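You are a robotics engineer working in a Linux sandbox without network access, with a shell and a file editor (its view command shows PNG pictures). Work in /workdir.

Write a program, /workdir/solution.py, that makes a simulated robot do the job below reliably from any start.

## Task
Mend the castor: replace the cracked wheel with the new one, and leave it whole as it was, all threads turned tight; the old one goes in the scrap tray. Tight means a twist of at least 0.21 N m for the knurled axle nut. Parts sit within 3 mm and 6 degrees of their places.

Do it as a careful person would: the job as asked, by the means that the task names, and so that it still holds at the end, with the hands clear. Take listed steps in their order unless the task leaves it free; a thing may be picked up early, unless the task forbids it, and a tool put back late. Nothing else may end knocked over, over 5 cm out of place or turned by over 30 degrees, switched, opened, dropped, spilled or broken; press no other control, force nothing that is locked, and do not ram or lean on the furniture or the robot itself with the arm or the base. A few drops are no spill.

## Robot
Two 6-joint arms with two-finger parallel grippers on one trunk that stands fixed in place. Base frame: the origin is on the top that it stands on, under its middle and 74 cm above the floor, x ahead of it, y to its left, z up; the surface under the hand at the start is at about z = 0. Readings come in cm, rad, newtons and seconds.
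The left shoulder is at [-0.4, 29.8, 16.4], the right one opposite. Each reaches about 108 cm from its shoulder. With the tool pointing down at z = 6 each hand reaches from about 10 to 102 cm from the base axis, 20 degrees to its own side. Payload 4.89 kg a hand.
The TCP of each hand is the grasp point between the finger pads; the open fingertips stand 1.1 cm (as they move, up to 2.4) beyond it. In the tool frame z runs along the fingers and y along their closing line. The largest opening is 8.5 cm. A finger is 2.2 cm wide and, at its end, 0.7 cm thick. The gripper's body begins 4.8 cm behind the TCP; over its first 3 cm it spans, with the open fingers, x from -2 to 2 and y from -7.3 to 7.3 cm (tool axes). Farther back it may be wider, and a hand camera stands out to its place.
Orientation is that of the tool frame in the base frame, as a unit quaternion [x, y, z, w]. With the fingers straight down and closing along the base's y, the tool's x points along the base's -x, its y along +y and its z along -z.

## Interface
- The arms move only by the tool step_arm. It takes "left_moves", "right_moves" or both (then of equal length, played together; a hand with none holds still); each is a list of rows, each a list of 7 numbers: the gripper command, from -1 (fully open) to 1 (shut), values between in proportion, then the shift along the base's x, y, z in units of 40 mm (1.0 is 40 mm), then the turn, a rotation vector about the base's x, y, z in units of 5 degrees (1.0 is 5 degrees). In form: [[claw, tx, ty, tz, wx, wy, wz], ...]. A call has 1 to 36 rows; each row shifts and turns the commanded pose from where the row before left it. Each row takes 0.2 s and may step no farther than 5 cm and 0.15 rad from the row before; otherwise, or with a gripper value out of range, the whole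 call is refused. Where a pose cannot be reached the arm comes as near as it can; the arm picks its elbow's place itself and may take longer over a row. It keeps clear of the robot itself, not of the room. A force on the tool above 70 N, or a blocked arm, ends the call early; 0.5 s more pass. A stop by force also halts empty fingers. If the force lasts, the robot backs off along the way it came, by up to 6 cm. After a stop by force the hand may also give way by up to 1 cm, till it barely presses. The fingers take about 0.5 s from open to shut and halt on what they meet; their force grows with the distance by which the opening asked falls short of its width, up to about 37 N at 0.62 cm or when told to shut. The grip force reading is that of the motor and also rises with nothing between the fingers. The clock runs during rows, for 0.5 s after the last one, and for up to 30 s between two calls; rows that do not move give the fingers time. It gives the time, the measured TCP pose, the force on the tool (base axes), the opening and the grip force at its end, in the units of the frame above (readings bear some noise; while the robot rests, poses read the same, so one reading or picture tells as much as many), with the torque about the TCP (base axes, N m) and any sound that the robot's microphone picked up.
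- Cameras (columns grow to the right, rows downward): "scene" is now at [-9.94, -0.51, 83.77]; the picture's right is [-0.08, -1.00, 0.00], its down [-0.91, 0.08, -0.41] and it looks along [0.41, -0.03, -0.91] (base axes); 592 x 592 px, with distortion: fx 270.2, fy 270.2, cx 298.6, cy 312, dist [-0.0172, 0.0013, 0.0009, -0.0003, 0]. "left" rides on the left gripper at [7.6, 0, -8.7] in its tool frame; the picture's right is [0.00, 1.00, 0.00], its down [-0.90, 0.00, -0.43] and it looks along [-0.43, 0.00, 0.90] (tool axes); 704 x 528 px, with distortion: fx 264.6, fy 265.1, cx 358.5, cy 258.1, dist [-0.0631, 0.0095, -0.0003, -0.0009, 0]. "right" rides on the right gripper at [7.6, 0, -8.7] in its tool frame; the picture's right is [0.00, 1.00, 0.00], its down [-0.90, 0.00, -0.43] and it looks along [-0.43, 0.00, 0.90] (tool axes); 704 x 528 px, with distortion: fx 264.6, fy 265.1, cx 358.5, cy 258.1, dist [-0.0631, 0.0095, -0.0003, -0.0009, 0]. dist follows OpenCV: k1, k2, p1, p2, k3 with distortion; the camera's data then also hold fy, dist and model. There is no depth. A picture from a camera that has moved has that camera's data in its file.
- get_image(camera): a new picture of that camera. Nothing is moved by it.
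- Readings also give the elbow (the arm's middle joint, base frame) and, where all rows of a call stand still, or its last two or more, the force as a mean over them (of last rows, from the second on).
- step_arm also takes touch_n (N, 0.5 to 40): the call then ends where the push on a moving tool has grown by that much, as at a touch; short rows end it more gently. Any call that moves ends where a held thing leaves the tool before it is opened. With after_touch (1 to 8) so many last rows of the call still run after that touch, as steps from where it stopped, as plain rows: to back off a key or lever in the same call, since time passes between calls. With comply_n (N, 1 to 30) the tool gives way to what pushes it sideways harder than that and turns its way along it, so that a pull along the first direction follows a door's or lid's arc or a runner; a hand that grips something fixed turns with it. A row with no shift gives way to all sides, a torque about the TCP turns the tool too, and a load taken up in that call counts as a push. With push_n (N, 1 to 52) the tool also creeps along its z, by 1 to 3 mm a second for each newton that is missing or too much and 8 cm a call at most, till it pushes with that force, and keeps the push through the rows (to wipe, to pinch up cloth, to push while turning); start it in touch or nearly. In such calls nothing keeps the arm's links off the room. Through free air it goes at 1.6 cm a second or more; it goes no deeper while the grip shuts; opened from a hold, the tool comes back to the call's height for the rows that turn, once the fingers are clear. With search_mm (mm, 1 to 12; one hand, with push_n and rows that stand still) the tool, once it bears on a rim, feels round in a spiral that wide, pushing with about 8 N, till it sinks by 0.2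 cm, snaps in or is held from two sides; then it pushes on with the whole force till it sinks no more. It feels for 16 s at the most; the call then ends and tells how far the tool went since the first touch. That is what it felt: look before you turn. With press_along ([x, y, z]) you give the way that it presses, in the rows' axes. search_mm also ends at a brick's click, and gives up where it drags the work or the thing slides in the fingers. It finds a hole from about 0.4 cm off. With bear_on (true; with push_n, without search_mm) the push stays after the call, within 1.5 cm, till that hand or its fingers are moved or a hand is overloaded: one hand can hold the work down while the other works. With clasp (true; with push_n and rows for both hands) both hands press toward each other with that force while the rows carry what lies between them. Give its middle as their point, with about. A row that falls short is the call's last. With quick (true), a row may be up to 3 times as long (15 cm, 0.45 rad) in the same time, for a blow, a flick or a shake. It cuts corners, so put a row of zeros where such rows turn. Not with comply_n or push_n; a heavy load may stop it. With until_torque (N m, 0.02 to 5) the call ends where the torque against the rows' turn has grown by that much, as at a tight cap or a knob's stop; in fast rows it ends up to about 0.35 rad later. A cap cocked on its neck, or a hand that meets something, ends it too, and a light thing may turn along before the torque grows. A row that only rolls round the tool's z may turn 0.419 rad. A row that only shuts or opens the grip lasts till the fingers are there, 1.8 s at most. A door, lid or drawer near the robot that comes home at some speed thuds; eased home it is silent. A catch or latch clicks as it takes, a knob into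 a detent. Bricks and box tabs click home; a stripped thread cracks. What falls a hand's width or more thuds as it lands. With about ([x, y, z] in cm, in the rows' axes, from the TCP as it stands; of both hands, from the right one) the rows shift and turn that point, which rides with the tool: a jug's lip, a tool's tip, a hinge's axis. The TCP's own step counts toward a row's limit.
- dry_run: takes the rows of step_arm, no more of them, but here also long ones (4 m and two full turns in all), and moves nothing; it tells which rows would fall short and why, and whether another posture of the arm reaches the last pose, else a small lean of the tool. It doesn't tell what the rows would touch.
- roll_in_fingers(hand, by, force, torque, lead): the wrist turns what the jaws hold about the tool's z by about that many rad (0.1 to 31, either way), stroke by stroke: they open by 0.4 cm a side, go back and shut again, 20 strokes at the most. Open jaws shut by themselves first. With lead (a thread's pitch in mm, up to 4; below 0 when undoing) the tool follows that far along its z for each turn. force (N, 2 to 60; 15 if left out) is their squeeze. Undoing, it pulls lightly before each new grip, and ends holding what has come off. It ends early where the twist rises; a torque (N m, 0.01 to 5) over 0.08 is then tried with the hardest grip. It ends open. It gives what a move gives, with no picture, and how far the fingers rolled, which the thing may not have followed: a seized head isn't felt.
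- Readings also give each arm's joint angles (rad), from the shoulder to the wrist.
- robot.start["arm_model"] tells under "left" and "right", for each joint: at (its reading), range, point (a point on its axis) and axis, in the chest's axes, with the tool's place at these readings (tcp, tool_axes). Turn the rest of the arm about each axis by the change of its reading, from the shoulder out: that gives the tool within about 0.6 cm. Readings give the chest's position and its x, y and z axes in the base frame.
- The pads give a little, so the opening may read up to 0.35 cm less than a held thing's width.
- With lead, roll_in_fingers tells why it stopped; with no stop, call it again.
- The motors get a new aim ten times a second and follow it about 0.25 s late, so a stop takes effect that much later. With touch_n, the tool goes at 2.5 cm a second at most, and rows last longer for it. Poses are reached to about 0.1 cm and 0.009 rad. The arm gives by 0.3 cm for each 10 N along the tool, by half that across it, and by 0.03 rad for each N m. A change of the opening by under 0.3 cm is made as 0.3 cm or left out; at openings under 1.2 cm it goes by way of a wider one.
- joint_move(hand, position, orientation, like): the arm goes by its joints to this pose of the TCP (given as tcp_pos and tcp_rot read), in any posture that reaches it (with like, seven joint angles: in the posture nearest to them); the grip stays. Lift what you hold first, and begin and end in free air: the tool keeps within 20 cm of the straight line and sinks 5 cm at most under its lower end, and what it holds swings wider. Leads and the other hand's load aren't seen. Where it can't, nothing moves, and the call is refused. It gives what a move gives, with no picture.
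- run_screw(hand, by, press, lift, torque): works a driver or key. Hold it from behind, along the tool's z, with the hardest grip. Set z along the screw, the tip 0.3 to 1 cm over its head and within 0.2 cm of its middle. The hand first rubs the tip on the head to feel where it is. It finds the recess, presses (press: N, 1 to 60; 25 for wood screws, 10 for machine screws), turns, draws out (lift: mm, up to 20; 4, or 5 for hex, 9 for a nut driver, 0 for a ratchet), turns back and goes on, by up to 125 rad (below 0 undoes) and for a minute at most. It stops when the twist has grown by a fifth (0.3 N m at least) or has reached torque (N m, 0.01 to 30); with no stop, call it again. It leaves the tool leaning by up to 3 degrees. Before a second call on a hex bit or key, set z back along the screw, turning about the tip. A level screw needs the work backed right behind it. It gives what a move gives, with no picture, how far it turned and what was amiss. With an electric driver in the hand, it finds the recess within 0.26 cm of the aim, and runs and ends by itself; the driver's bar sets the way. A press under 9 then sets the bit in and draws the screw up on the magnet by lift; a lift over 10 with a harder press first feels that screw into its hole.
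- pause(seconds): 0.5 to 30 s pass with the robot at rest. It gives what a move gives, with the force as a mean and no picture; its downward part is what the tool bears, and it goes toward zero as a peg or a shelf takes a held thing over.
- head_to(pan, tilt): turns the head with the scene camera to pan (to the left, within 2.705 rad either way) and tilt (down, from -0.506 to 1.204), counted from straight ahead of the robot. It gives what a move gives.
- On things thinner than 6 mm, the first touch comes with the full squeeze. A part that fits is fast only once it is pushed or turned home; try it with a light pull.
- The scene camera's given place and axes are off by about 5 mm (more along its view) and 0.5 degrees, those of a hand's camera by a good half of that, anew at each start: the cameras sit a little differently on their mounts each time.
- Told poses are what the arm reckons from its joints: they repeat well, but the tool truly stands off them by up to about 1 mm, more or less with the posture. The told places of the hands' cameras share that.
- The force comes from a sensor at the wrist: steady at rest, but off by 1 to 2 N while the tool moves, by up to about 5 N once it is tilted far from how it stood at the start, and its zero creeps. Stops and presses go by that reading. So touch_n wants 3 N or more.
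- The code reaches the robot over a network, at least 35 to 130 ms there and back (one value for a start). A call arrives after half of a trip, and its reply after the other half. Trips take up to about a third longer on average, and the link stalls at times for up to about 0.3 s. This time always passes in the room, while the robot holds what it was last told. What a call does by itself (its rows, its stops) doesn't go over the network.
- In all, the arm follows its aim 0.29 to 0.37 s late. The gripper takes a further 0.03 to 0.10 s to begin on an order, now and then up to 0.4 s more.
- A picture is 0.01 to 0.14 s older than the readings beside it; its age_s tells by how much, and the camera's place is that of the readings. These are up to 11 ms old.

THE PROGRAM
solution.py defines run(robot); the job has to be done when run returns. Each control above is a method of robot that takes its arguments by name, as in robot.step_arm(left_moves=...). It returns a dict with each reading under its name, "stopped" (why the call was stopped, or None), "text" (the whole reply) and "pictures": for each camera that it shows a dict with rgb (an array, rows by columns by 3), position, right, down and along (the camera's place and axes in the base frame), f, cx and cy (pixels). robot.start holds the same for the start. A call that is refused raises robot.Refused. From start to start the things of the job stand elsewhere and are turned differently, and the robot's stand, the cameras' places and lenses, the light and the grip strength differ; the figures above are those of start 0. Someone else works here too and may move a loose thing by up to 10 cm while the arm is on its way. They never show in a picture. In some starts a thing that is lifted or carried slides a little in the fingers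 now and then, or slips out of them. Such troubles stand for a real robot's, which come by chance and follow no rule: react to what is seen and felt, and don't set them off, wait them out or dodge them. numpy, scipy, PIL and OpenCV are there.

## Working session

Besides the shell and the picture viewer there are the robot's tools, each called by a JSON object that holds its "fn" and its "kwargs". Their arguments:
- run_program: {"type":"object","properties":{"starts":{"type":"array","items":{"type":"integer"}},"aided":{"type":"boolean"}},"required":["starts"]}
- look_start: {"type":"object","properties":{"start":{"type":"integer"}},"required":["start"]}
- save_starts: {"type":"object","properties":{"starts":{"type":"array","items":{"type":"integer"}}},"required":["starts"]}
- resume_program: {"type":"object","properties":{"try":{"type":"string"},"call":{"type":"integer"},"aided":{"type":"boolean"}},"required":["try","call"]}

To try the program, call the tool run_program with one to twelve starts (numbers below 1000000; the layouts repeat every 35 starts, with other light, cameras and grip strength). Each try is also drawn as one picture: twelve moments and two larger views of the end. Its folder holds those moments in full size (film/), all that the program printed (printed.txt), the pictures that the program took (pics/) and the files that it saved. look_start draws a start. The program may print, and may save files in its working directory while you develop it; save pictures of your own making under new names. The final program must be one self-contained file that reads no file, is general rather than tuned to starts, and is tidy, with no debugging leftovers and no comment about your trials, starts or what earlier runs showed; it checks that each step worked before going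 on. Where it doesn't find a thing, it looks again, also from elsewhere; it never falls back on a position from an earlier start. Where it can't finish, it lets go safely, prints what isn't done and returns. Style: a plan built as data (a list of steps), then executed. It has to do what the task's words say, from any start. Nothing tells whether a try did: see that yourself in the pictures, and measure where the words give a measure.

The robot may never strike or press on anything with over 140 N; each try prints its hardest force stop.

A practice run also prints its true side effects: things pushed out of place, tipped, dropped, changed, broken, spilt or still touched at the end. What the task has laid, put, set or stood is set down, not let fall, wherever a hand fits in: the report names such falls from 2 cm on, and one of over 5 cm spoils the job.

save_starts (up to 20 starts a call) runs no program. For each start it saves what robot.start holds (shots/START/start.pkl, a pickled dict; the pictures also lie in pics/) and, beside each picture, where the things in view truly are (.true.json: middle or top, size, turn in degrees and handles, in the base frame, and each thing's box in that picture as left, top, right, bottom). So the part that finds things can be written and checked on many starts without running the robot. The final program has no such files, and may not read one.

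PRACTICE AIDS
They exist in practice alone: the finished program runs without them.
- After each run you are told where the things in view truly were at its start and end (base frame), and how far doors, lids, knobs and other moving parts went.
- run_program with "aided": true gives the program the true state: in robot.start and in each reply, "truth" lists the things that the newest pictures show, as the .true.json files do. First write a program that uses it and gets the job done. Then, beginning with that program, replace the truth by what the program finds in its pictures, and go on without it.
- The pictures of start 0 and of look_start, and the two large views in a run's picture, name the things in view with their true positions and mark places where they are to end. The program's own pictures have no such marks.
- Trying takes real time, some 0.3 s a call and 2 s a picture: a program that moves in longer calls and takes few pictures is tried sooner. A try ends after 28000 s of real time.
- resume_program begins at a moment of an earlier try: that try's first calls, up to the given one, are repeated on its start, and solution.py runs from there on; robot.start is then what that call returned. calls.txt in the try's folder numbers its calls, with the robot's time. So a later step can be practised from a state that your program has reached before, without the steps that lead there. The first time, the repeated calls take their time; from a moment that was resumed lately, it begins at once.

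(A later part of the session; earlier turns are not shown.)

```bash
cd /workdir && cat build.sh && wc -l src/* dev/*.py && cat src/10_geometry.py src/20_shapes.py
```

```text
#!/bin/bash
cd /workdir
if [ $# = 0 ]; then cat src/*.py > solution.py; else cat src/*.py dev/harness.py "$@" > solution.py; fi
python3 -m py_compile solution.py && wc -l solution.py
   222 src/10_geometry.py
    79 src/20_shapes.py
    54 src/25_parts.py
   207 src/30_view.py
    53 src/35_fallen.py
    37 src/40_table.py
   129 src/50_arm.py
   635 src/60_job.py
    57 src/70_plan.py
    60 dev/base.py
    17 dev/col1.py
    13 dev/crop.py
    10 dev/d1.py
    10 dev/d2.py
    15 dev/d3.py
    10 dev/d4.py
    43 dev/d5.py
     6 dev/d6.py
    64 dev/d7.py
    79 dev/d8.py
    14 dev/d9.py
    30 dev/e1.py
    26 dev/e2.py
    42 dev/e3.py
     9 dev/e4.py
    22 dev/e5.py
    14 dev/ed.py
   130 dev/harness.py
    13 dev/m1.py
    21 dev/m2.py
    13 dev/m3.py
    21 dev/m4.py
    15 dev/main1.py
     1 dev/none.py
    14 dev/ortho.py
    34 dev/r.py
    29 dev/refine.py
    12 dev/sheet.py
    13 dev/t_scene.py
    43 dev/util.py
    22 dev/x1.py
    30 dev/x2.py
  2368 total
import functools
import itertools
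from dataclasses import dataclass
from typing import Callable

import cv2
import numpy as np
from scipy import ndimage, optimize, spatial
from scipy.spatial.transform import Rotation

UP = np.array([0.0, 0.0, 1.0])


class Trouble(Exception):
    """A step did not work."""


# ---------------------------------------------------------------- poses (4 x 4 matrices, cm)

def pose(place=(0, 0, 0), turn=(0, 0, 0)):
    matrix = np.eye(4)
    matrix[:3, :3] = Rotation.from_rotvec(turn).as_matrix()
    matrix[:3, 3] = place
    return matrix


def level(x, y, z, yaw=0.0):
    return pose((x, y, z), (0, 0, yaw))


def leaning(angle):
    """A turn about the fingers' closing line; above zero it lifts the hand's camera."""
    return pose(turn=(0, angle, 0))


def at_height(matrix, z):
    return level(0, 0, z - matrix[2, 3]) @ matrix


def raised(matrix, by):
    return level(0, 0, by) @ matrix


def carry(matrix, points):
    return np.asarray(points, float) @ matrix[:3, :3].T + matrix[:3, 3]


def inverse(matrix):
    return np.linalg.inv(matrix)


def yaw_of(matrix):
    return np.arctan2(matrix[1, 0], matrix[0, 0])


def tilt_of(matrix):
    return np.arccos(np.clip(matrix[2, 2], -1, 1))


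def turn_of(matrix):
    return Rotation.from_matrix(matrix[:3, :3]).as_rotvec()


def wrap(angle):
    return (angle + np.pi) % (2 * np.pi) - np.pi


def turns(count):
    return np.arange(count) * 2 * np.pi / count


def distance(a, b):
    """Distance between two poses in the table's plane."""
    return float(np.hypot(*(a - b)[:2, 3]))


def alike(a, b):
    change = inverse(a) @ b
    return np.linalg.norm(change[:3, 3]) < 1.0 and np.linalg.norm(turn_of(change)) < 0.3


# ---------------------------------------------------------------- shapes

class Shape:
    """Edges that show in pictures, solids that hide them, and points of known colour."""

    SPACING = 0.2

    def __init__(self):
        self.points, self.tangents = np.zeros((0, 3)), np.zeros((0, 3))
        self.solids = []
        self.patches = []

    def _edge(self, points, tangents):
        self.points = np.vstack([self.points, points])
        self.tangents = np.vstack([self.tangents, np.broadcast_to(tangents, points.shape)])
        return self

    def circle(self, radius, z, x=0.0, y=0.0):
        count = int(np.clip(2 * np.pi * radius / self.SPACING, 24, 90))
        angle = np.arange(count) * 2 * np.pi / count
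        cos, sin, zero = np.cos(angle), np.sin(angle), np.zeros(count)
        return self._edge(np.c_[x + radius * cos, y + radius * sin, z + zero], np.c_[-sin, cos, zero])

    def line(self, a, b):
        a, b = np.array(a, float), np.array(b, float)
        length = np.linalg.norm(b - a)
        count = int(np.clip(length / self.SPACING, 4, 40))
        return self._edge(a + np.outer((np.arange(count) + 1) / (count + 1), b - a), (b - a) / length)

    def rectangle(self, xs, ys, z):
        corners = [(xs[0], ys[0], z), (xs[1], ys[0], z), (xs[1], ys[1], z), (xs[0], ys[1], z)]
        for a, b in zip(corners, corners[1:] + corners[:1]):
            self.line(a, b)
        return self

    def cylinder(self, radius, zs, x=0.0, rims=()):
        self.solids.append((np.array([x - radius, -radius, zs[0]]), np.array([x + radius, radius, zs[1]]), True))
        for z in rims:
            self.circle(radius, z, x)
        return self

    def box(self, xs, ys, zs, rims=()):
        low, high = np.sort([xs, ys, zs], axis=1).T
        self.solids.append((low, high, False))
        for z in rims:
            self.rectangle(xs, ys, z)
        return self

    def patch(self, colour, points):
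        self.patches.append((colour, np.array(points, float)))
        return self

    def band(self, colour, radius, z, count=12):
        angle = np.arange(count) * 2 * np.pi / count
        return self.patch(colour, np.c_[radius * np.cos(angle), radius * np.sin(angle), np.full(count, z)])

    def area(self, colour, xs, ys, z):
        return self.patch(colour, [(x, y, z) for x in xs for y in ys])

    def add(self, other, z):
        """Takes in another shape, raised by z."""
        self._edge(other.points + z * UP, other.tangents)
        self.solids += [(low + z * UP, high + z * UP, is_round) for low, high, is_round in other.solids]
        return self

    def padded(self, margin):
        shape = Shape()
        shape.solids = [(low - margin, high + margin, is_round) for low, high, is_round in self.solids]
        return shape

    def surface(self):
        """Points all over the solids, at most 1 cm apart."""
        found = []
        for low, high, is_round in self.solids:
            axes = [np.linspace(-1, 1, int(size) + 3) for size in high - low]
            unit = np.stack(np.meshgrid(*axes), -1).reshape(-1, 3)
            unit = unit[np.abs(unit).max(axis=1) == 1]
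            if is_round:
                unit[:, :2] /= np.maximum(np.hypot(*unit[:, :2].T), 1)[:, None]
            found.append((low + high) / 2 + unit * (high - low) / 2)
        return np.vstack(found)

    def gap(self, points):
        """Least distance of points from the solids, but for those solids that they all stay above."""
        least = np.inf
        for low, high, is_round in self.solids:
            if high[2] + 0.05 > points[:, 2].min():
                off, half = np.abs(points - (low + high) / 2), (high - low) / 2
                if is_round:
                    off[:, 0], off[:, 1] = np.hypot(off[:, 0], off[:, 1]), 0
                least = min(least, np.linalg.norm(np.maximum(off - half, 0), axis=1).min())
        return least

    def hides(self, points, eye):
        """Which points lie behind a solid as seen from the eye, all in the shape's frame."""
        ray = eye - points
        ray = np.where(np.abs(ray) < 1e-9, 1e-9, ray)
        hidden = np.zeros(len(points), bool)
        for low, high, is_round in self.solids:
            ends = np.stack([(low + 0.01 - points) / ray, (high - 0.01 - points) / ray])
            enter, leave = ends.min(0).max(1), ends.max(0).min(1)
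            if is_round:
                off = points[:, :2] - (low[:2] + high[:2]) / 2
                square = (ray[:, :2] ** 2).sum(1)
                middle = -(off * ray[:, :2]).sum(1) / square
                half = middle ** 2 - ((off ** 2).sum(1) - ((high[0] - low[0]) / 2 - 0.01) ** 2) / square
                half = np.where(half > 0, np.sqrt(np.abs(half)), -1.0)
                enter, leave = np.maximum(enter, middle - half), np.minimum(leave, middle + half)
            hidden |= np.maximum(enter, 0) < np.minimum(leave, 1)
        return hidden


def fingertip(opening):
    """How far the fingertips stand beyond the TCP at this opening."""
    return float(np.interp(opening, [0, 2.0, 3.5, 4.5, 5.5, 6.5, 7.5, 8.5],
                           [2.36, 2.39, 2.29, 2.14, 1.96, 1.73, 1.44, 1.07]))


def gripper_shape(opening):
    """The gripper in the hand's frame: the tool's, turned so that z is up."""
    tip, half = -fingertip(opening), opening / 2
    shape = Shape().box((-3.9, 3.9), (-4.2, 4.2), (7.4, 14)).box((-2.1, 2.1), (-4.5, 4.5), (4.7, 9))
    for side in (-1, 1):
        shape.box((-1.25, 1.25), (side * (half - 0.12), side * (half + 0.95)), (tip - 0.15, tip + 4.0))
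        shape.box((-1.3, 1.3), (side * half, side * (half + 1.8)), (tip + 1.2, tip + 4.2))
        shape.box((-2.1, 2.1), (side * (half - 0.2), side * (half + 3.4)), (tip + 3.6, 9))
        shape.box((-2.1, 2.1), (side * 0.6, side * 7.4), (tip + 5.6, 9))
    return shape


@functools.cache
def hand_points(opening):
    """Points all over the gripper, its camera and the wrist."""
    points = gripper_shape(opening).box((-11, 0), (-3.2, 3.2), (6.2, 14)).cylinder(6.5, (14, 30)).surface()
    return np.maximum(points, (-np.inf, -np.inf, -fingertip(opening)))


def mast_shape():
    """The foot and the pole of the robot's head."""
    shape = Shape().cylinder(5.0, (0, 10)).box((-15, 8.5), (-3.2, 3.2), (9, 13))
    return shape.box((-4, 2.5), (-2.5, 2.5), (13, 50))


# ---------------------------------------------------------------- the castor and its parts
# A part's origin is at its foot, in the middle of its axle hole; x points to the castor's swivel.

def nut_shape():
    shape = Shape().cylinder(1.49, (0, 1.5), rims=(0, 1.5)).circle(0.46, 1.5).circle(0.46, 0)
    return shape.band("brass", 1.0, 1.5).band("table", 2.5, 0)


def washer_shape():
    shape = Shape().cylinder(1.3, (0, 0.48), rims=(0, 0.48)).circle(0.5, 0.48).circle(0.5, 0)
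    return shape.band("steel", 0.9, 0.48).band("table", 2.0, 0)


def plate_shape():
    shape = Shape().box((-1.77, 9.5), (-1.77, 1.77), (0, 0.63), rims=(0.35, 0.63))
    for side in (-1, 1):
        shape.box((2.3, 7.29), (side * 1.46, side * 1.75), (0.63, 1.45), rims=(1.45,))
    shape.circle(0.45, 0.63).circle(0.41, 0.63, x=8.4)
    shape.area("steel", (-1.2, 1.2, 3, 5, 7, 9), (-1.0, 1.0), 0.63)
    return shape.area("table", (-1, 1.5, 4, 6.5, 9), (-2.9, 2.9), 0).area("table", (-2.6, 10.3), (-1, 1), 0)


def guard_shape():
    shape = Shape().cylinder(2.39, (0, 1.0), rims=(0.08, 1.0)).circle(0.58, 1.0)
    return shape.band("black", 1.6, 1.0).band("table", 3.3, 0)


def wheel_shape(colour):
    shape = Shape().cylinder(5.0, (1.0, 1.8), rims=(1.0, 1.8)).circle(4.35, 1.8)
    shape.cylinder(1.9, (0, 2.74), rims=(2.74,)).circle(1.27, 2.74).circle(0.58, 2.74)
    return shape.band(colour, 2.8, 1.8, 10).band(colour, 4.4, 1.8, 14).band("table", 6.6, 0, 16)


def brake_shape():
    shape = Shape().box((-4.63, -2.33), (-2.1, 2.1), (0.28, 1.87), rims=(0.28, 1.87))
    shape.line((-3.96, -2.1, 1.87), (-3.96, 2.1, 1.87))
    shape.box((-2.6, -0.9), (-0.85, 0.85), (0.8, 1.27)).box((1.1, 5.4), (-0.6, 0.6), (0.8, 1.27))
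    for side in (-1, 1):
        shape.line((1.3, side * 0.6, 1.27), (5.2, side * 0.6, 1.27))
    shape.cylinder(1.4, (0.8, 1.27), rims=(1.27,)).circle(0.57, 1.27)
    shape.cylinder(0.82, (0, 2.0), x=6.02, rims=(2.0,)).circle(0.28, 2.0, x=6.02)
    shape.area("red", (-3.1,), (-1.5, -0.5, 0.5, 1.5), 1.87).area("red", (-1.6, 1.6, 2.6, 3.6, 4.6), (0,), 1.27)
    return shape.area("table", (2.5, 4.0, 6.0), (-1.9, 1.9), 0)


def frame_shape():
    """What stays on the table: base plate, post, swivel, clamp block and axle."""
    shape = Shape().box((-4.05, 16.55), (-4.54, 4.54), (0, 0.5), rims=(0, 0.5))
    shape.box((7.4, 9.4), (-1.7, 1.7), (0.5, 9.35), rims=(9.35,))
    shape.box((12.0, 15.0), (-2.3, 2.3), (0.5, 8.0))
    shape.box((9.4, 11.3), (-3.3, 3.3), (2.6, 9.3)).box((-1.8, 9.4), (-1.8, 1.8), (0.5, 2.5))
    shape.box((14.6, 16.4), (-0.9, 0.9), (5.0, 6.9))
    shape.cylinder(2.4, (2.5, 3.5)).cylinder(0.55, (2.5, 11.6)).cylinder(0.55, (2.5, 7.2), x=6.0)
    shape.area("blue", (5.5, 8, 12.5, 15.5), (-3.8, 3.8), 0.5).area("blue", (13, 14.2), (-1.5, 1.5), 8.0)
    return shape.area("table", (-2, 3, 8, 13), (-7.5, 7.5), 0).area("table", (-7.5,), (-3, 3), 0)


def castor_shape(parts):
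    """The whole castor, with these parts on their seats."""
    shape = frame_shape()
    for part in parts:
        shape.add(part.shape, part.seat)
    shape.band("brass", 0.9, 12.2).band("grey", 4.0, 8.2)
    return shape.area("steel", (3, 5, 7, 9), (-0.8, 0.8), 10.1)


def tray_shape():
    shape = Shape().box((-8, 8), (-8, 8), (0, 0.4))
    for side in (-1, 1):
        shape.box((side * 7.6, side * 8), (-8, 8), (0, 4)).box((-8, 8), (side * 7.6, side * 8), (0, 4))
        shape.line((side * 7.95, -7, 4), (side * 7.95, 7, 4)).line((-7, side * 7.95, 4), (7, side * 7.95, 4))
        shape.area("table", (side * 11,), (-5, 0, 5), 0).area("table", (-5, 0, 5), (side * 11,), 0)
        shape.area("yellow", (side * 6.6,), (-6.6, 0, 6.6), 3).area("yellow", (0,), (side * 6.6,), 3)
    return shape


MAST, FRAME = mast_shape(), frame_shape()
```

```bash
cd /workdir && cat src/25_parts.py src/30_view.py
```

```text
@dataclass(eq=False)
class Part:
    name: str
    shape: Shape
    seat: float = 0.0        # height of its foot on the axle
    width: float = 0.0       # between the fingers
    bite: float = 0.0        # height of the fingertips above its foot
    grip_x: float = 0.0      # where it is gripped, from its axle hole
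    is_round: bool = True
    two_sided: bool = True   # either face may be up
    place: str = "seat"      # seat, axle (above its seat), hand, table, tray, astray (seen elsewhere) or lost
    where: np.ndarray = None

    @property
    def grip(self):
        """The hand's pose in the part's frame."""
        return level(self.grip_x, 0, self.bite + fingertip(self.width))

    @property
    def height(self):
        return max(high[2] for _, high, _ in self.shape.solids)

    @property
    def pinch(self):
        """The point midway between those that the fingers press on."""
        return level(self.grip_x, 0, (self.bite + self.height) / 2)

    def attitudes(self):
        """The ways in which it may lie on something after a fall, as poses over its middle."""
        if self.is_round:
            tilts = [(0.0, 0.0), *itertools.product([0.4], turns(6)), *itertools.product([np.pi / 2], turns(16))]
        else:
            tilts = itertools.product((0.0, 0.3, -0.3), turns(36))
        surface = self.shape.surface()
        for tilt, yaw in tilts:
            turned = level(0, 0, 0, yaw) @ leaning(tilt)
            points = carry(turned, surface)
            yield level(*-(points.min(0) + points.max(0))[:2] / 2, -points[:, 2].min()) @ turned


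def make_parts():
    parts = [
        Part("cracked wheel", wheel_shape("brown"), 2.88, 3.78, 2.12),
        Part("brake block", brake_shape(), 4.95, 4.2, 0.5, grip_x=-3.55, is_round=False, two_sided=False),
        Part("outer wheel", wheel_shape("grey"), 6.26, 3.78, 2.12),
        Part("thread guard", guard_shape(), 8.25, 4.76, 0.2, two_sided=False),
        Part("fork plate", plate_shape(), 9.4, 3.6, 0.2, grip_x=4.2, is_round=False, two_sided=False),
        Part("washer", washer_shape(), 10.12, 2.65, 0.08),
        Part("nut", nut_shape(), 10.63, 2.96, 0.3),
        Part("new wheel", wheel_shape("grey"), 2.88, 3.78, 2.12, place="table"),
    ]
    return {part.name: part for part in parts}


# ---------------------------------------------------------------- pictures

# Least and most greenness, warmth and lightness (logarithmic), counted from the table's colour.
COLOURS = {
    "table": ((-0.085, -0.07, -1.4), (0.12, 0.07, 0.7)),
    "grey": ((-0.25, -0.09, -0.5), (-0.085, 0.09, 1.2)),
    "steel": ((-0.25, -0.09, -1.0), (-0.075, 0.11, 1.2)),
    "black": ((-0.30, -0.12, -3.0), (-0.07, 0.12, -0.35)),
    "brass": ((-0.16, 0.11, -0.9), (0.25, 0.65, 1.0)),
    "brown": ((-0.22, 0.10, -1.4), (0.03, 0.45, 0.3)),
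    "yellow": ((0.05, 0.38, -1.4), (1.40, 1.90, 0.8)),
    "red": ((-1.20, 0.25, -1.5), (-0.25, 1.20, 0.6)),
    "blue": ((-0.50, -0.80, -1.8), (0.00, -0.13, 0.6)),
}
COLOUR_BLUR = np.array([0.03, 0.04, 0.2])


def told_pose(picture):
    axes = np.stack([picture["right"], picture["down"], picture["along"]], axis=1)
    return pose(picture["position"], Rotation.from_matrix(axes).as_rotvec())


class View:
    """One picture, the camera's nominal pose and its correction, and the table's colour in that camera."""

    def __init__(self, picture, nominal, correction, table_colour=None, blockers=()):
        self.rgb = np.asarray(picture["rgb"])[:, :, :3].astype(np.float32)
        self.nominal, self.correction = nominal, correction
        self.focal = np.array([picture["f"], picture.get("fy", picture["f"])])
        self.centre = np.array([picture["cx"], picture["cy"]])
        self.dist = np.asarray(picture.get("dist", np.zeros(5)), float)
        self.blockers = blockers
        self._slopes = {}
        red, green, blue = np.log(cv2.GaussianBlur(self.rgb, (0, 0), 0.9) + 4).transpose(2, 0, 1)
        self.colours = np.dstack([green - (red + blue) / 2, (red - blue) / 2, (red + green + blue) / 3])
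        self.table_colour = self._commonest_green() if table_colour is None else table_colour

    def _commonest_green(self):
        ahead = np.mgrid[5:70, -45:45, 0:1].reshape(3, -1).T
        colours = sample(self.colours, self.project(ahead[self.sees(ahead)]))
        alike = np.abs(colours[::10, None, :2] - colours[:, :2]).max(axis=2) < 0.035
        best = (alike @ (np.clip(colours[:, 0] - 0.05, 0, 0.12) * (colours[:, 2] > 3.9))).argmax()
        return np.median(colours[alike[best]], axis=0)

    @property
    def camera(self):
        return self.nominal @ pose(self.correction[:3], self.correction[3:])

    def project(self, points):
        """Pixels of points; those behind the camera or far aside land outside the picture."""
        local = carry(inverse(self.camera), points)
        depth = np.maximum(local[..., 2], 1e-3)
        x, y = local[..., 0] / depth, local[..., 1] / depth
        k1, k2, p1, p2, k3 = self.dist
        r2 = np.minimum(x * x + y * y, 4.0)
        radial = 1 + r2 * (k1 + r2 * (k2 + r2 * k3))
        bent = np.stack([x * radial + 2 * p1 * x * y + p2 * (r2 + 2 * x * x),
                         y * radial + p1 * (r2 + 2 * y * y) + 2 * p2 * x * y], axis=-1)
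        return np.where(r2[..., None] < 4.0, bent * self.focal + self.centre, -1e3)

    def inside(self, pixels, margin=3):
        size = np.array(self.rgb.shape[1::-1])
        return ((pixels >= margin) & (pixels < size - 1 - margin)).all(axis=-1)

    def sees(self, points, blockers=()):
        """Which points are in the picture and hidden neither by the gripper nor by the blockers."""
        seen = self.inside(self.project(points))
        for shape, where in [*self.blockers, *blockers]:
            back = inverse(where)
            seen &= ~shape.hides(carry(back, points), carry(back, self.camera[:3, 3]))
        return seen

    def likeness(self, colour, points):
        """From 0 to 1, how much the picture has this colour at the points."""
        low, high = COLOURS[colour]
        found = sample(self.colours, self.project(points)) - self.table_colour
        return np.clip(0.5 + np.minimum(found - low, high - found) / COLOUR_BLUR, 0, 1).prod(axis=-1)

    def edge_strength(self, pixels, normals, blur):
        """The picture's slope across the given directions, over all three colours."""
        if blur not in self._slopes:
            smooth = cv2.GaussianBlur(np.log(self.rgb + 40), (0, 0), blur)
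            self._slopes[blur] = [cv2.Sobel(smooth, cv2.CV_32F, *d) * blur / 8 for d in ((1, 0), (0, 1))]
        dx, dy = (sample(slope, pixels) for slope in self._slopes[blur])
        return np.sqrt(((dx * normals[..., :1] + dy * normals[..., 1:]) ** 2).mean(axis=-1))


def sample(image, pixels):
    """Bilinear values of an image at pixels of any array shape; zero outside it."""
    flat = pixels.reshape(-1, 2).astype(np.float32)
    padded = np.vstack([flat, np.zeros((-len(flat) % 1024 or 1024, 2), np.float32)]).reshape(-1, 1024, 2)
    values = cv2.remap(image, padded, None, cv2.INTER_LINEAR)
    return values.reshape(-1, *image.shape[2:])[:len(flat)].reshape(*pixels.shape[:-1], *image.shape[2:])


def across(directions):
    """Unit normals to directions in a picture."""
    return directions[..., ::-1] * (1, -1) / (np.linalg.norm(directions, axis=-1, keepdims=True) + 1e-12)


def outline(view, shape, where, blockers=()):
    """The shape's visible edge points (in its own frame), with their pixels and normals."""
    points = carry(where, shape.points)
    seen = view.sees(points, [(shape, where), *blockers])
    pixels = view.project(points[seen])
    ahead = view.project(carry(where, (shape.points + 0.02 * shape.tangents)[seen]))
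    return shape.points[seen], pixels, across(ahead - pixels)


def best_shift(view, pixels, normals, span):
    """The shift, by up to span pixels, that lays an outline best on the picture's edges."""
    shifts = np.mgrid[-span:span + 1:1.5, -span:span + 1:1.5].reshape(2, -1).T
    skip = len(pixels) // 250 + 1
    strength = view.edge_strength(pixels[::skip] + shifts[:, None], normals[::skip], 1.3)
    merit = (strength / (strength + 0.05)).sum(axis=1) * (1 - 0.1 * (shifts ** 2).sum(axis=1) / span ** 2)
    return shifts[merit.argmax()]


def match_edges(view, shape, where, reach, blockers=(), span=0):
    """Looks across each visible edge point for the picture's edge, up to reach pixels off."""
    points, pixels, normals = outline(view, shape, where, blockers)
    if span:
        pixels = pixels + best_shift(view, pixels, normals, span)
    offsets = np.arange(-reach - 0.5, reach + 0.75, 0.5)
    strength = view.edge_strength(pixels[:, None] + offsets[:, None] * normals[:, None], normals[:, None],
                                  0.8 if reach <= 3 else 1.3)
    before, here, after = strength[:, :-2], strength[:, 1:-1], strength[:, 2:]
    merit = np.where((here >= before) & (here > after), here / (here + 0.04), 0.0)
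    best = (merit * np.exp(-0.5 * (offsets[1:-1] / (0.7 * reach)) ** 2)).argmax(axis=1)
    before, here, after, merit = (a[np.arange(len(best)), best] for a in (before, here, after, merit))
    offset = offsets[1:-1][best] + 0.25 * np.clip((before - after) / (before - 2 * here + after - 1e-9), -1, 1)
    weight = np.where(merit > 0, here ** 2 / (here ** 2 + 0.02 ** 2), 0.0)
    return points, pixels + offset[:, None] * normals, normals, weight, offset


def agreement(shape, views, where, blockers=(), reach=2):
    """The share of the shape's visible edge points that the pictures bear out."""
    matches = [match_edges(view, shape, where, reach, blockers) for view in views]
    borne = np.concatenate([weight * (np.abs(offset) < reach - 1.1) for *_, weight, offset in matches])
    return float(borne.mean()) if len(borne) >= 20 else 0.0


def about(where, pivot):
    """A placing that shifts and turns a shape freely about a pivot in its frame."""
    return lambda values: where @ pivot @ pose(values[:3], values[3:]) @ inverse(pivot)


def align(shape, views, placing, spread, span=12, blockers=()):
    """Least-squares fit of a shape's edges to pictures in which it lies up to span pixels off.

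    placing(values) gives the shape's pose; the values start at zero and are held there as weakly
    as spread says. Returns the pose and its agreement with the pictures.
    """
    values, spread = np.zeros(len(spread)), np.array(spread, float)

    def matched(reach, within=0):
        where = placing(values)
        return [match_edges(view, shape, where, reach, blockers, within) for view in views]

    def errors(scaled, matches, softness):
        parts, where = [scaled], placing(scaled * spread)
        for view, (points, targets, normals, weight, _) in zip(views, matches):
            error = ((view.project(carry(where, points)) - targets) * normals).sum(axis=1)
            parts.append(np.sign(error) * softness * np.sqrt(weight * np.log1p((error / softness) ** 2)))
        return np.concatenate(parts)

    for reach, within, softness in ((5, span, 4.0), (5, 0, 1.2), (4, 0, 1.0), (3, 0, 0.7), (2, 0, 0.5), (2, 0, 0.5)):
        values = spread * optimize.least_squares(errors, values / spread, args=(matched(reach, within), softness),
                                                 max_nfev=12).x
    return placing(values), agreement(shape, views, placing(values), blockers)


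def colour_fit(shape, views, where, blockers=(), surroundings=True):
    """From 0 to 1, how well the pictures have the shape's colours where they should show."""
    found = {}
    for (colour, points), view in itertools.product(shape.patches, views):
        if surroundings or colour != "table":
            seen = view.sees(carry(where, points + 0.15 * UP), [(shape, where), *blockers])
            found.setdefault(colour, []).extend(view.likeness(colour, carry(where, points))[seen])
    return float(np.prod([np.mean(values or [0.7]) for values in found.values()]) ** (1 / len(found)))


def search(shape, views, middle, radius, yaws=(0.0,), step=0.4, count=3):
    """The likeliest places of a shape on the table, judged by its colours: (merit, pose), best first."""
    inner = int(radius / step)
    rim = int(max(np.hypot(*points[:, :2].T).max() for _, points in shape.patches) / step) + 2
    axis = np.arange(-inner - rim, inner + rim + 1) * step
    plane = np.stack(np.meshgrid(middle[0] + axis, middle[1] + axis, [0.0], indexing="ij"), -1).reshape(-1, 3)
    totals = {colour: 0.0 for colour, _ in shape.patches}
    for colour, points in shape.patches:
        cells = plane + points[0, 2] * UP
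        seen = np.array([view.sees(cells) for view in views])
        likeness = (seen * [view.likeness(colour, cells) for view in views]).sum(axis=0)
        likeness = np.where(seen.any(axis=0), likeness / np.maximum(seen.sum(axis=0), 1), 0.25)
        likeness = likeness.reshape(len(axis), -1).astype(np.float32)
        corners = [np.round(carry(level(0, 0, 0, yaw), points)[:, :2] / step).astype(int) + rim for yaw in yaws]
        totals[colour] += np.array([sum(likeness[i:i + 2 * inner + 1, j:j + 2 * inner + 1] for i, j in turned)
                                    for turned in corners])
    shares = [total / sum(len(p) for c, p in shape.patches if c == colour) for colour, total in totals.items()]
    merit = np.prod(shares, axis=0) ** (1 / len(shares))
    best = ndimage.gaussian_filter(merit.max(axis=0), 1.0)
    peaks = np.argwhere((best == ndimage.maximum_filter(best, int(5 / step))) & (best > 0.3))
    peaks = sorted(peaks, key=lambda peak: -best[tuple(peak)])[:count]
    return [(float(best[i, j]), level(middle[0] + axis[i + rim], middle[1] + axis[j + rim], 0,
                                      yaws[merit[:, i, j].argmax()])) for i, j in peaks]
```

```bash
cd /workdir && cat src/35_fallen.py src/40_table.py
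```

```text
def likely_poses(shape, attitude, views, spots, seen):
    """Of the spots, the two on which a shape in this attitude best fits the colours and edges of the views."""
    weights = seen / np.maximum(seen.sum(axis=0), 1)
    colour = shape.patches[0][0]
    coloured = carry(attitude, np.vstack([points for name, points in shape.patches if name == colour]))
    for points, least in ((coloured[:1], 0.3), (coloured, 0.6)):
        share = sum(weight * view.likeness(colour, spots[:, None] + points).mean(axis=1)
                    for view, weight in zip(views, weights))
        keep = np.flatnonzero(share > least)
        if not len(keep):
            return []
        spots, weights, share = spots[keep], weights[:, keep], share[keep]
    skip = len(shape.points) // 50 + 1
    points, ahead = (carry(attitude, (shape.points + step * shape.tangents)[::skip]) for step in (0, 0.05))
    merit = np.zeros(len(spots))
    for view, weight in zip(views, weights):
        pixels = view.project(spots[:, None] + points)
        strength = view.edge_strength(pixels, across(view.project(spots[:, None] + ahead) - pixels), 1.3)
        merit += weight * share * (strength / (strength + 0.05)).mean(axis=1)
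    first = spots[merit.argmax()]
    second = spots[(merit * (np.linalg.norm(spots - first, axis=1) > 1.5)).argmax()]
    return [level(*spot) @ attitude for spot in (first, second)]


def resting_spots(middle, radius, things):
    """Points on the table and on the tops of things, within radius of the middle."""
    cells = np.mgrid[-radius:radius:0.25, -radius:radius:0.25, 0:1].reshape(3, -1).T
    cells = cells[np.hypot(*cells[:, :2].T) < radius] + (*middle[:2, 3], 0)
    spots = [cells]
    for shape, where in things:
        local = carry(inverse(where), cells)[:, :2]
        for low, high, _ in shape.solids:
            spots.append(cells[((local > low[:2]) & (local < high[:2])).all(axis=1)] + (where[2, 3] + high[2]) * UP)
    return np.vstack(spots)


def find_fallen(part, views, spots, things, guesses=()):
    """The pose of a part that lies anyhow on one of the spots, or near a guess; None if the views don't show it."""
    seen = np.array([view.sees(spots + min(part.height, 1.0) * UP, things) for view in views])
    guesses = [*guesses, *(guess for attitude in part.attitudes()
                           for guess in likely_poses(part.shape, attitude, views, spots, seen))]
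    guesses.sort(key=lambda guess: -agreement(part.shape, views, guess, things, reach=3))
    spread = (0.5, 0.5, 0.4, 0.2, 0.2, 1e-6 if part.is_round else 0.1)
    best, best_merit = None, 0.4
    for guess in guesses[:8]:
        where, _ = align(part.shape, views, about(guess, part.pinch), spread, 6, things)
        share = np.mean(sorted(agreement(part.shape, [view], where, things) for view in views)[-2:])
        merit = share * colour_fit(part.shape, views, where, things, surroundings=False)
        if merit > best_merit:
            best, best_merit = where, merit
    return best


# ---------------------------------------------------------------- the table

class Table:
    """Where bare table has been seen, and where something unknown stands, which counts as tall."""

    TALL = 28.0

    def __init__(self):
        self.cells = np.moveaxis(np.mgrid[-15:100, -80:81, 0:1], 0, -1)[:, :, 0].astype(float)
        self.bare = np.zeros(self.cells.shape[:2], bool)
        self.covered = self.bare.copy()

    def note(self, view, things):
        """Takes in a view; things are the (shape, pose) of what is known to be there."""
        cells = self.cells.reshape(-1, 3)
        seen = view.sees(cells, things).reshape(self.bare.shape)
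        bare = view.likeness("table", self.cells) > 0.5
        self.bare |= seen & bare
        self.covered |= seen & ~bare

    def unknown(self, things):
        """The cells on which something other than the things stands."""
        cells = self.cells[ndimage.binary_opening(self.covered & ~self.bare, np.ones((3, 3)))][:, :2]
        return cells[spatial.cKDTree(surfaces(things)[:, :2]).query(cells)[0] > 2.5]

    def room(self, things, points):
        """How far points are from anything but bare table, and from anything that is high."""
        known, unknown = surfaces(things), self.unknown(things)
        holes = self.cells[ndimage.binary_opening(~self.bare, np.ones((2, 2)))]
        return [spatial.cKDTree(np.vstack([others[:, :2], unknown])).query(points[..., :2])[0]
                for others in (np.vstack([known, holes]), known[known[:, 2] > 5])]


def surfaces(things):
    return np.vstack([carry(where, shape.surface()) for shape, where in things])
```

```bash
cd /workdir && cat src/50_arm.py
```

```text
# ---------------------------------------------------------------- an arm

class Arm:
    FLIP = pose(turn=(0, np.pi, 0))
    WRIST_OFFSET = 13.3      # of the hand from the plane in which the arm folds
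    ROLL_LIMIT = 2.9

    def __init__(self, robot, side):
        self.robot, self.side = robot, side
        self.sign = 1 if side == "left" else -1
        self.state = robot.start
        self.base = np.add(robot.start["arm_model"][side]["point"][0], robot.start["chest position"])[:2]
        self.mount = self.table_colour = None
        self.mount_correction = np.zeros(6)
        self.claw = -1.0
        self.aim = self.hand

    def reading(self, name):
        return np.array(self.state[f"{self.side}_{name}"], float)

    @property
    def hand(self):
        return pose(self.reading("tcp_pos"), Rotation.from_quat(self.reading("tcp_rot")).as_rotvec()) @ self.FLIP

    @property
    def opening(self):
        return float(self.reading("opening"))

    def rest(self, seconds=0.5):
        self.state = self.robot.pause(seconds=seconds)

    def look(self):
        """A view from the hand's camera, which is taken to be fixed to the hand."""
        self.rest()
        picture = self.robot.get_image(camera=self.side)["pictures"][self.side]
        if self.mount is None:
            self.mount = inverse(self.hand) @ told_pose(picture)
        view = View(picture, self.hand @ self.mount, self.mount_correction, self.table_colour,
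                    [(gripper_shape(self.opening), self.hand)])
        self.table_colour = view.table_colour
        return view

    def polar(self, hand):
        """A pose as the arm's heading, the reach, the height and the wrist's roll."""
        x, y = hand[:2, 3] - self.base
        reach = max(np.hypot(x, y), self.WRIST_OFFSET)
        heading = np.arctan2(y, x) + self.sign * np.arcsin(self.WRIST_OFFSET / reach)
        return np.array([heading, reach, hand[2, 3], wrap(yaw_of(hand) - heading)])

    def from_polar(self, heading, reach, z, roll):
        bearing = heading - self.sign * np.arcsin(self.WRIST_OFFSET / reach)
        return level(*(self.base + reach * np.array([np.cos(bearing), np.sin(bearing)])), z, heading + roll)

    def rolled(self, hand, roll):
        """The same place with the wrist at this roll."""
        return level(*hand[:3, 3], self.polar(hand)[0] + np.clip(roll, -self.ROLL_LIMIT, self.ROLL_LIMIT))

    def arc(self, start, goal, count=10):
        """Poses that lead round the arm's base and keep the wrist within its range."""
        first, last = self.polar(start), self.polar(goal)
        return [self.from_polar(*between) for between in np.linspace(first, last, count + 1)[1:-1]] + [goal]

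    def rows(self, poses, step=4.0, turn=0.14):
        rows, here = [], self.aim
        for there in poses:
            shift, spin = (there - here)[:3, 3], turn_of(there @ inverse(here))
            count = int(max(np.linalg.norm(shift) / step, np.linalg.norm(spin) / turn)) + 1
            rows += [[self.claw, *(shift / 4 / count).tolist(), *(np.degrees(spin) / 5 / count).tolist()]] * count
            here = there
        return rows

    def play(self, rows, goal, **options):
        """Runs rows that lead to the goal; tells whether the touch or twist that options ask for ended them."""
        for first in range(0, len(rows), 36):
            self.state = self.robot.step_arm(**{f"{self.side}_moves": rows[first:first + 36]}, **options)
            why = self.state["stopped"]
            if why:
                way = (goal - self.aim)[:3, 3]
                share = (self.hand - self.aim)[:3, 3] @ way / max(way @ way, 1e-9)
                self.aim = level(*(share * way)) @ self.aim if "row's line" in why else self.hand
                if options and "asked" in why:
                    return True
                raise Trouble(why)
        self.aim = goal
        return False

    def move(self, *poses):
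        for way in (poses, poses[-1:]):
            self.play(self.rows(way), way[-1])
            if np.linalg.norm((self.hand - self.aim)[:3, 3]) < 0.5:
                return
            self.aim = self.hand
        raise Trouble("the arm fell short of its aim")

    def go_to_height(self, z):
        self.move(at_height(self.aim, z))

    def feel(self, goal, step=0.2, force=4.0):
        """Moves slowly; tells whether the hand touched something on the way."""
        return self.play(self.rows([goal], step), goal, touch_n=force)

    def feel_to_height(self, z, step=0.2, force=4.0):
        return self.feel(at_height(self.aim, z), step, force)

    def settle(self, goal):
        """Comes down to a pose in stages, and makes up for their mean error in the last."""
        errors = []
        for above in (0.9, 0.6, 0.3):
            self.move(raised(goal, above))
            error = inverse(self.aim) @ self.hand
            errors.append([error[:3, 3], turn_of(error)])
        self.aim = self.aim @ pose(*0.75 * np.mean(errors, axis=0))
        self.move(goal)

    def roll(self, angle, per_row=0.4, **options):
        count = int(abs(angle) / per_row) + 1
        spin = np.degrees(self.aim[:3, 2] * angle / count) / 5
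        return self.play([[self.claw, 0.0, 0.0, 0.0, *spin.tolist()]] * count,
                         self.aim @ level(0, 0, 0, angle), **options)

    def jaws(self, opening):
        self.claw = float(np.clip(1 - opening / 4.25, -1, 1))
        self.play([[self.claw] + [0.0] * 6] * 2, self.aim)

    def reaches(self, poses):
        rows = self.rows(poses, step=60, turn=1.5)
        return "every row is in reach" in self.robot.dry_run(**{f"{self.side}_moves": rows})["text"]
```

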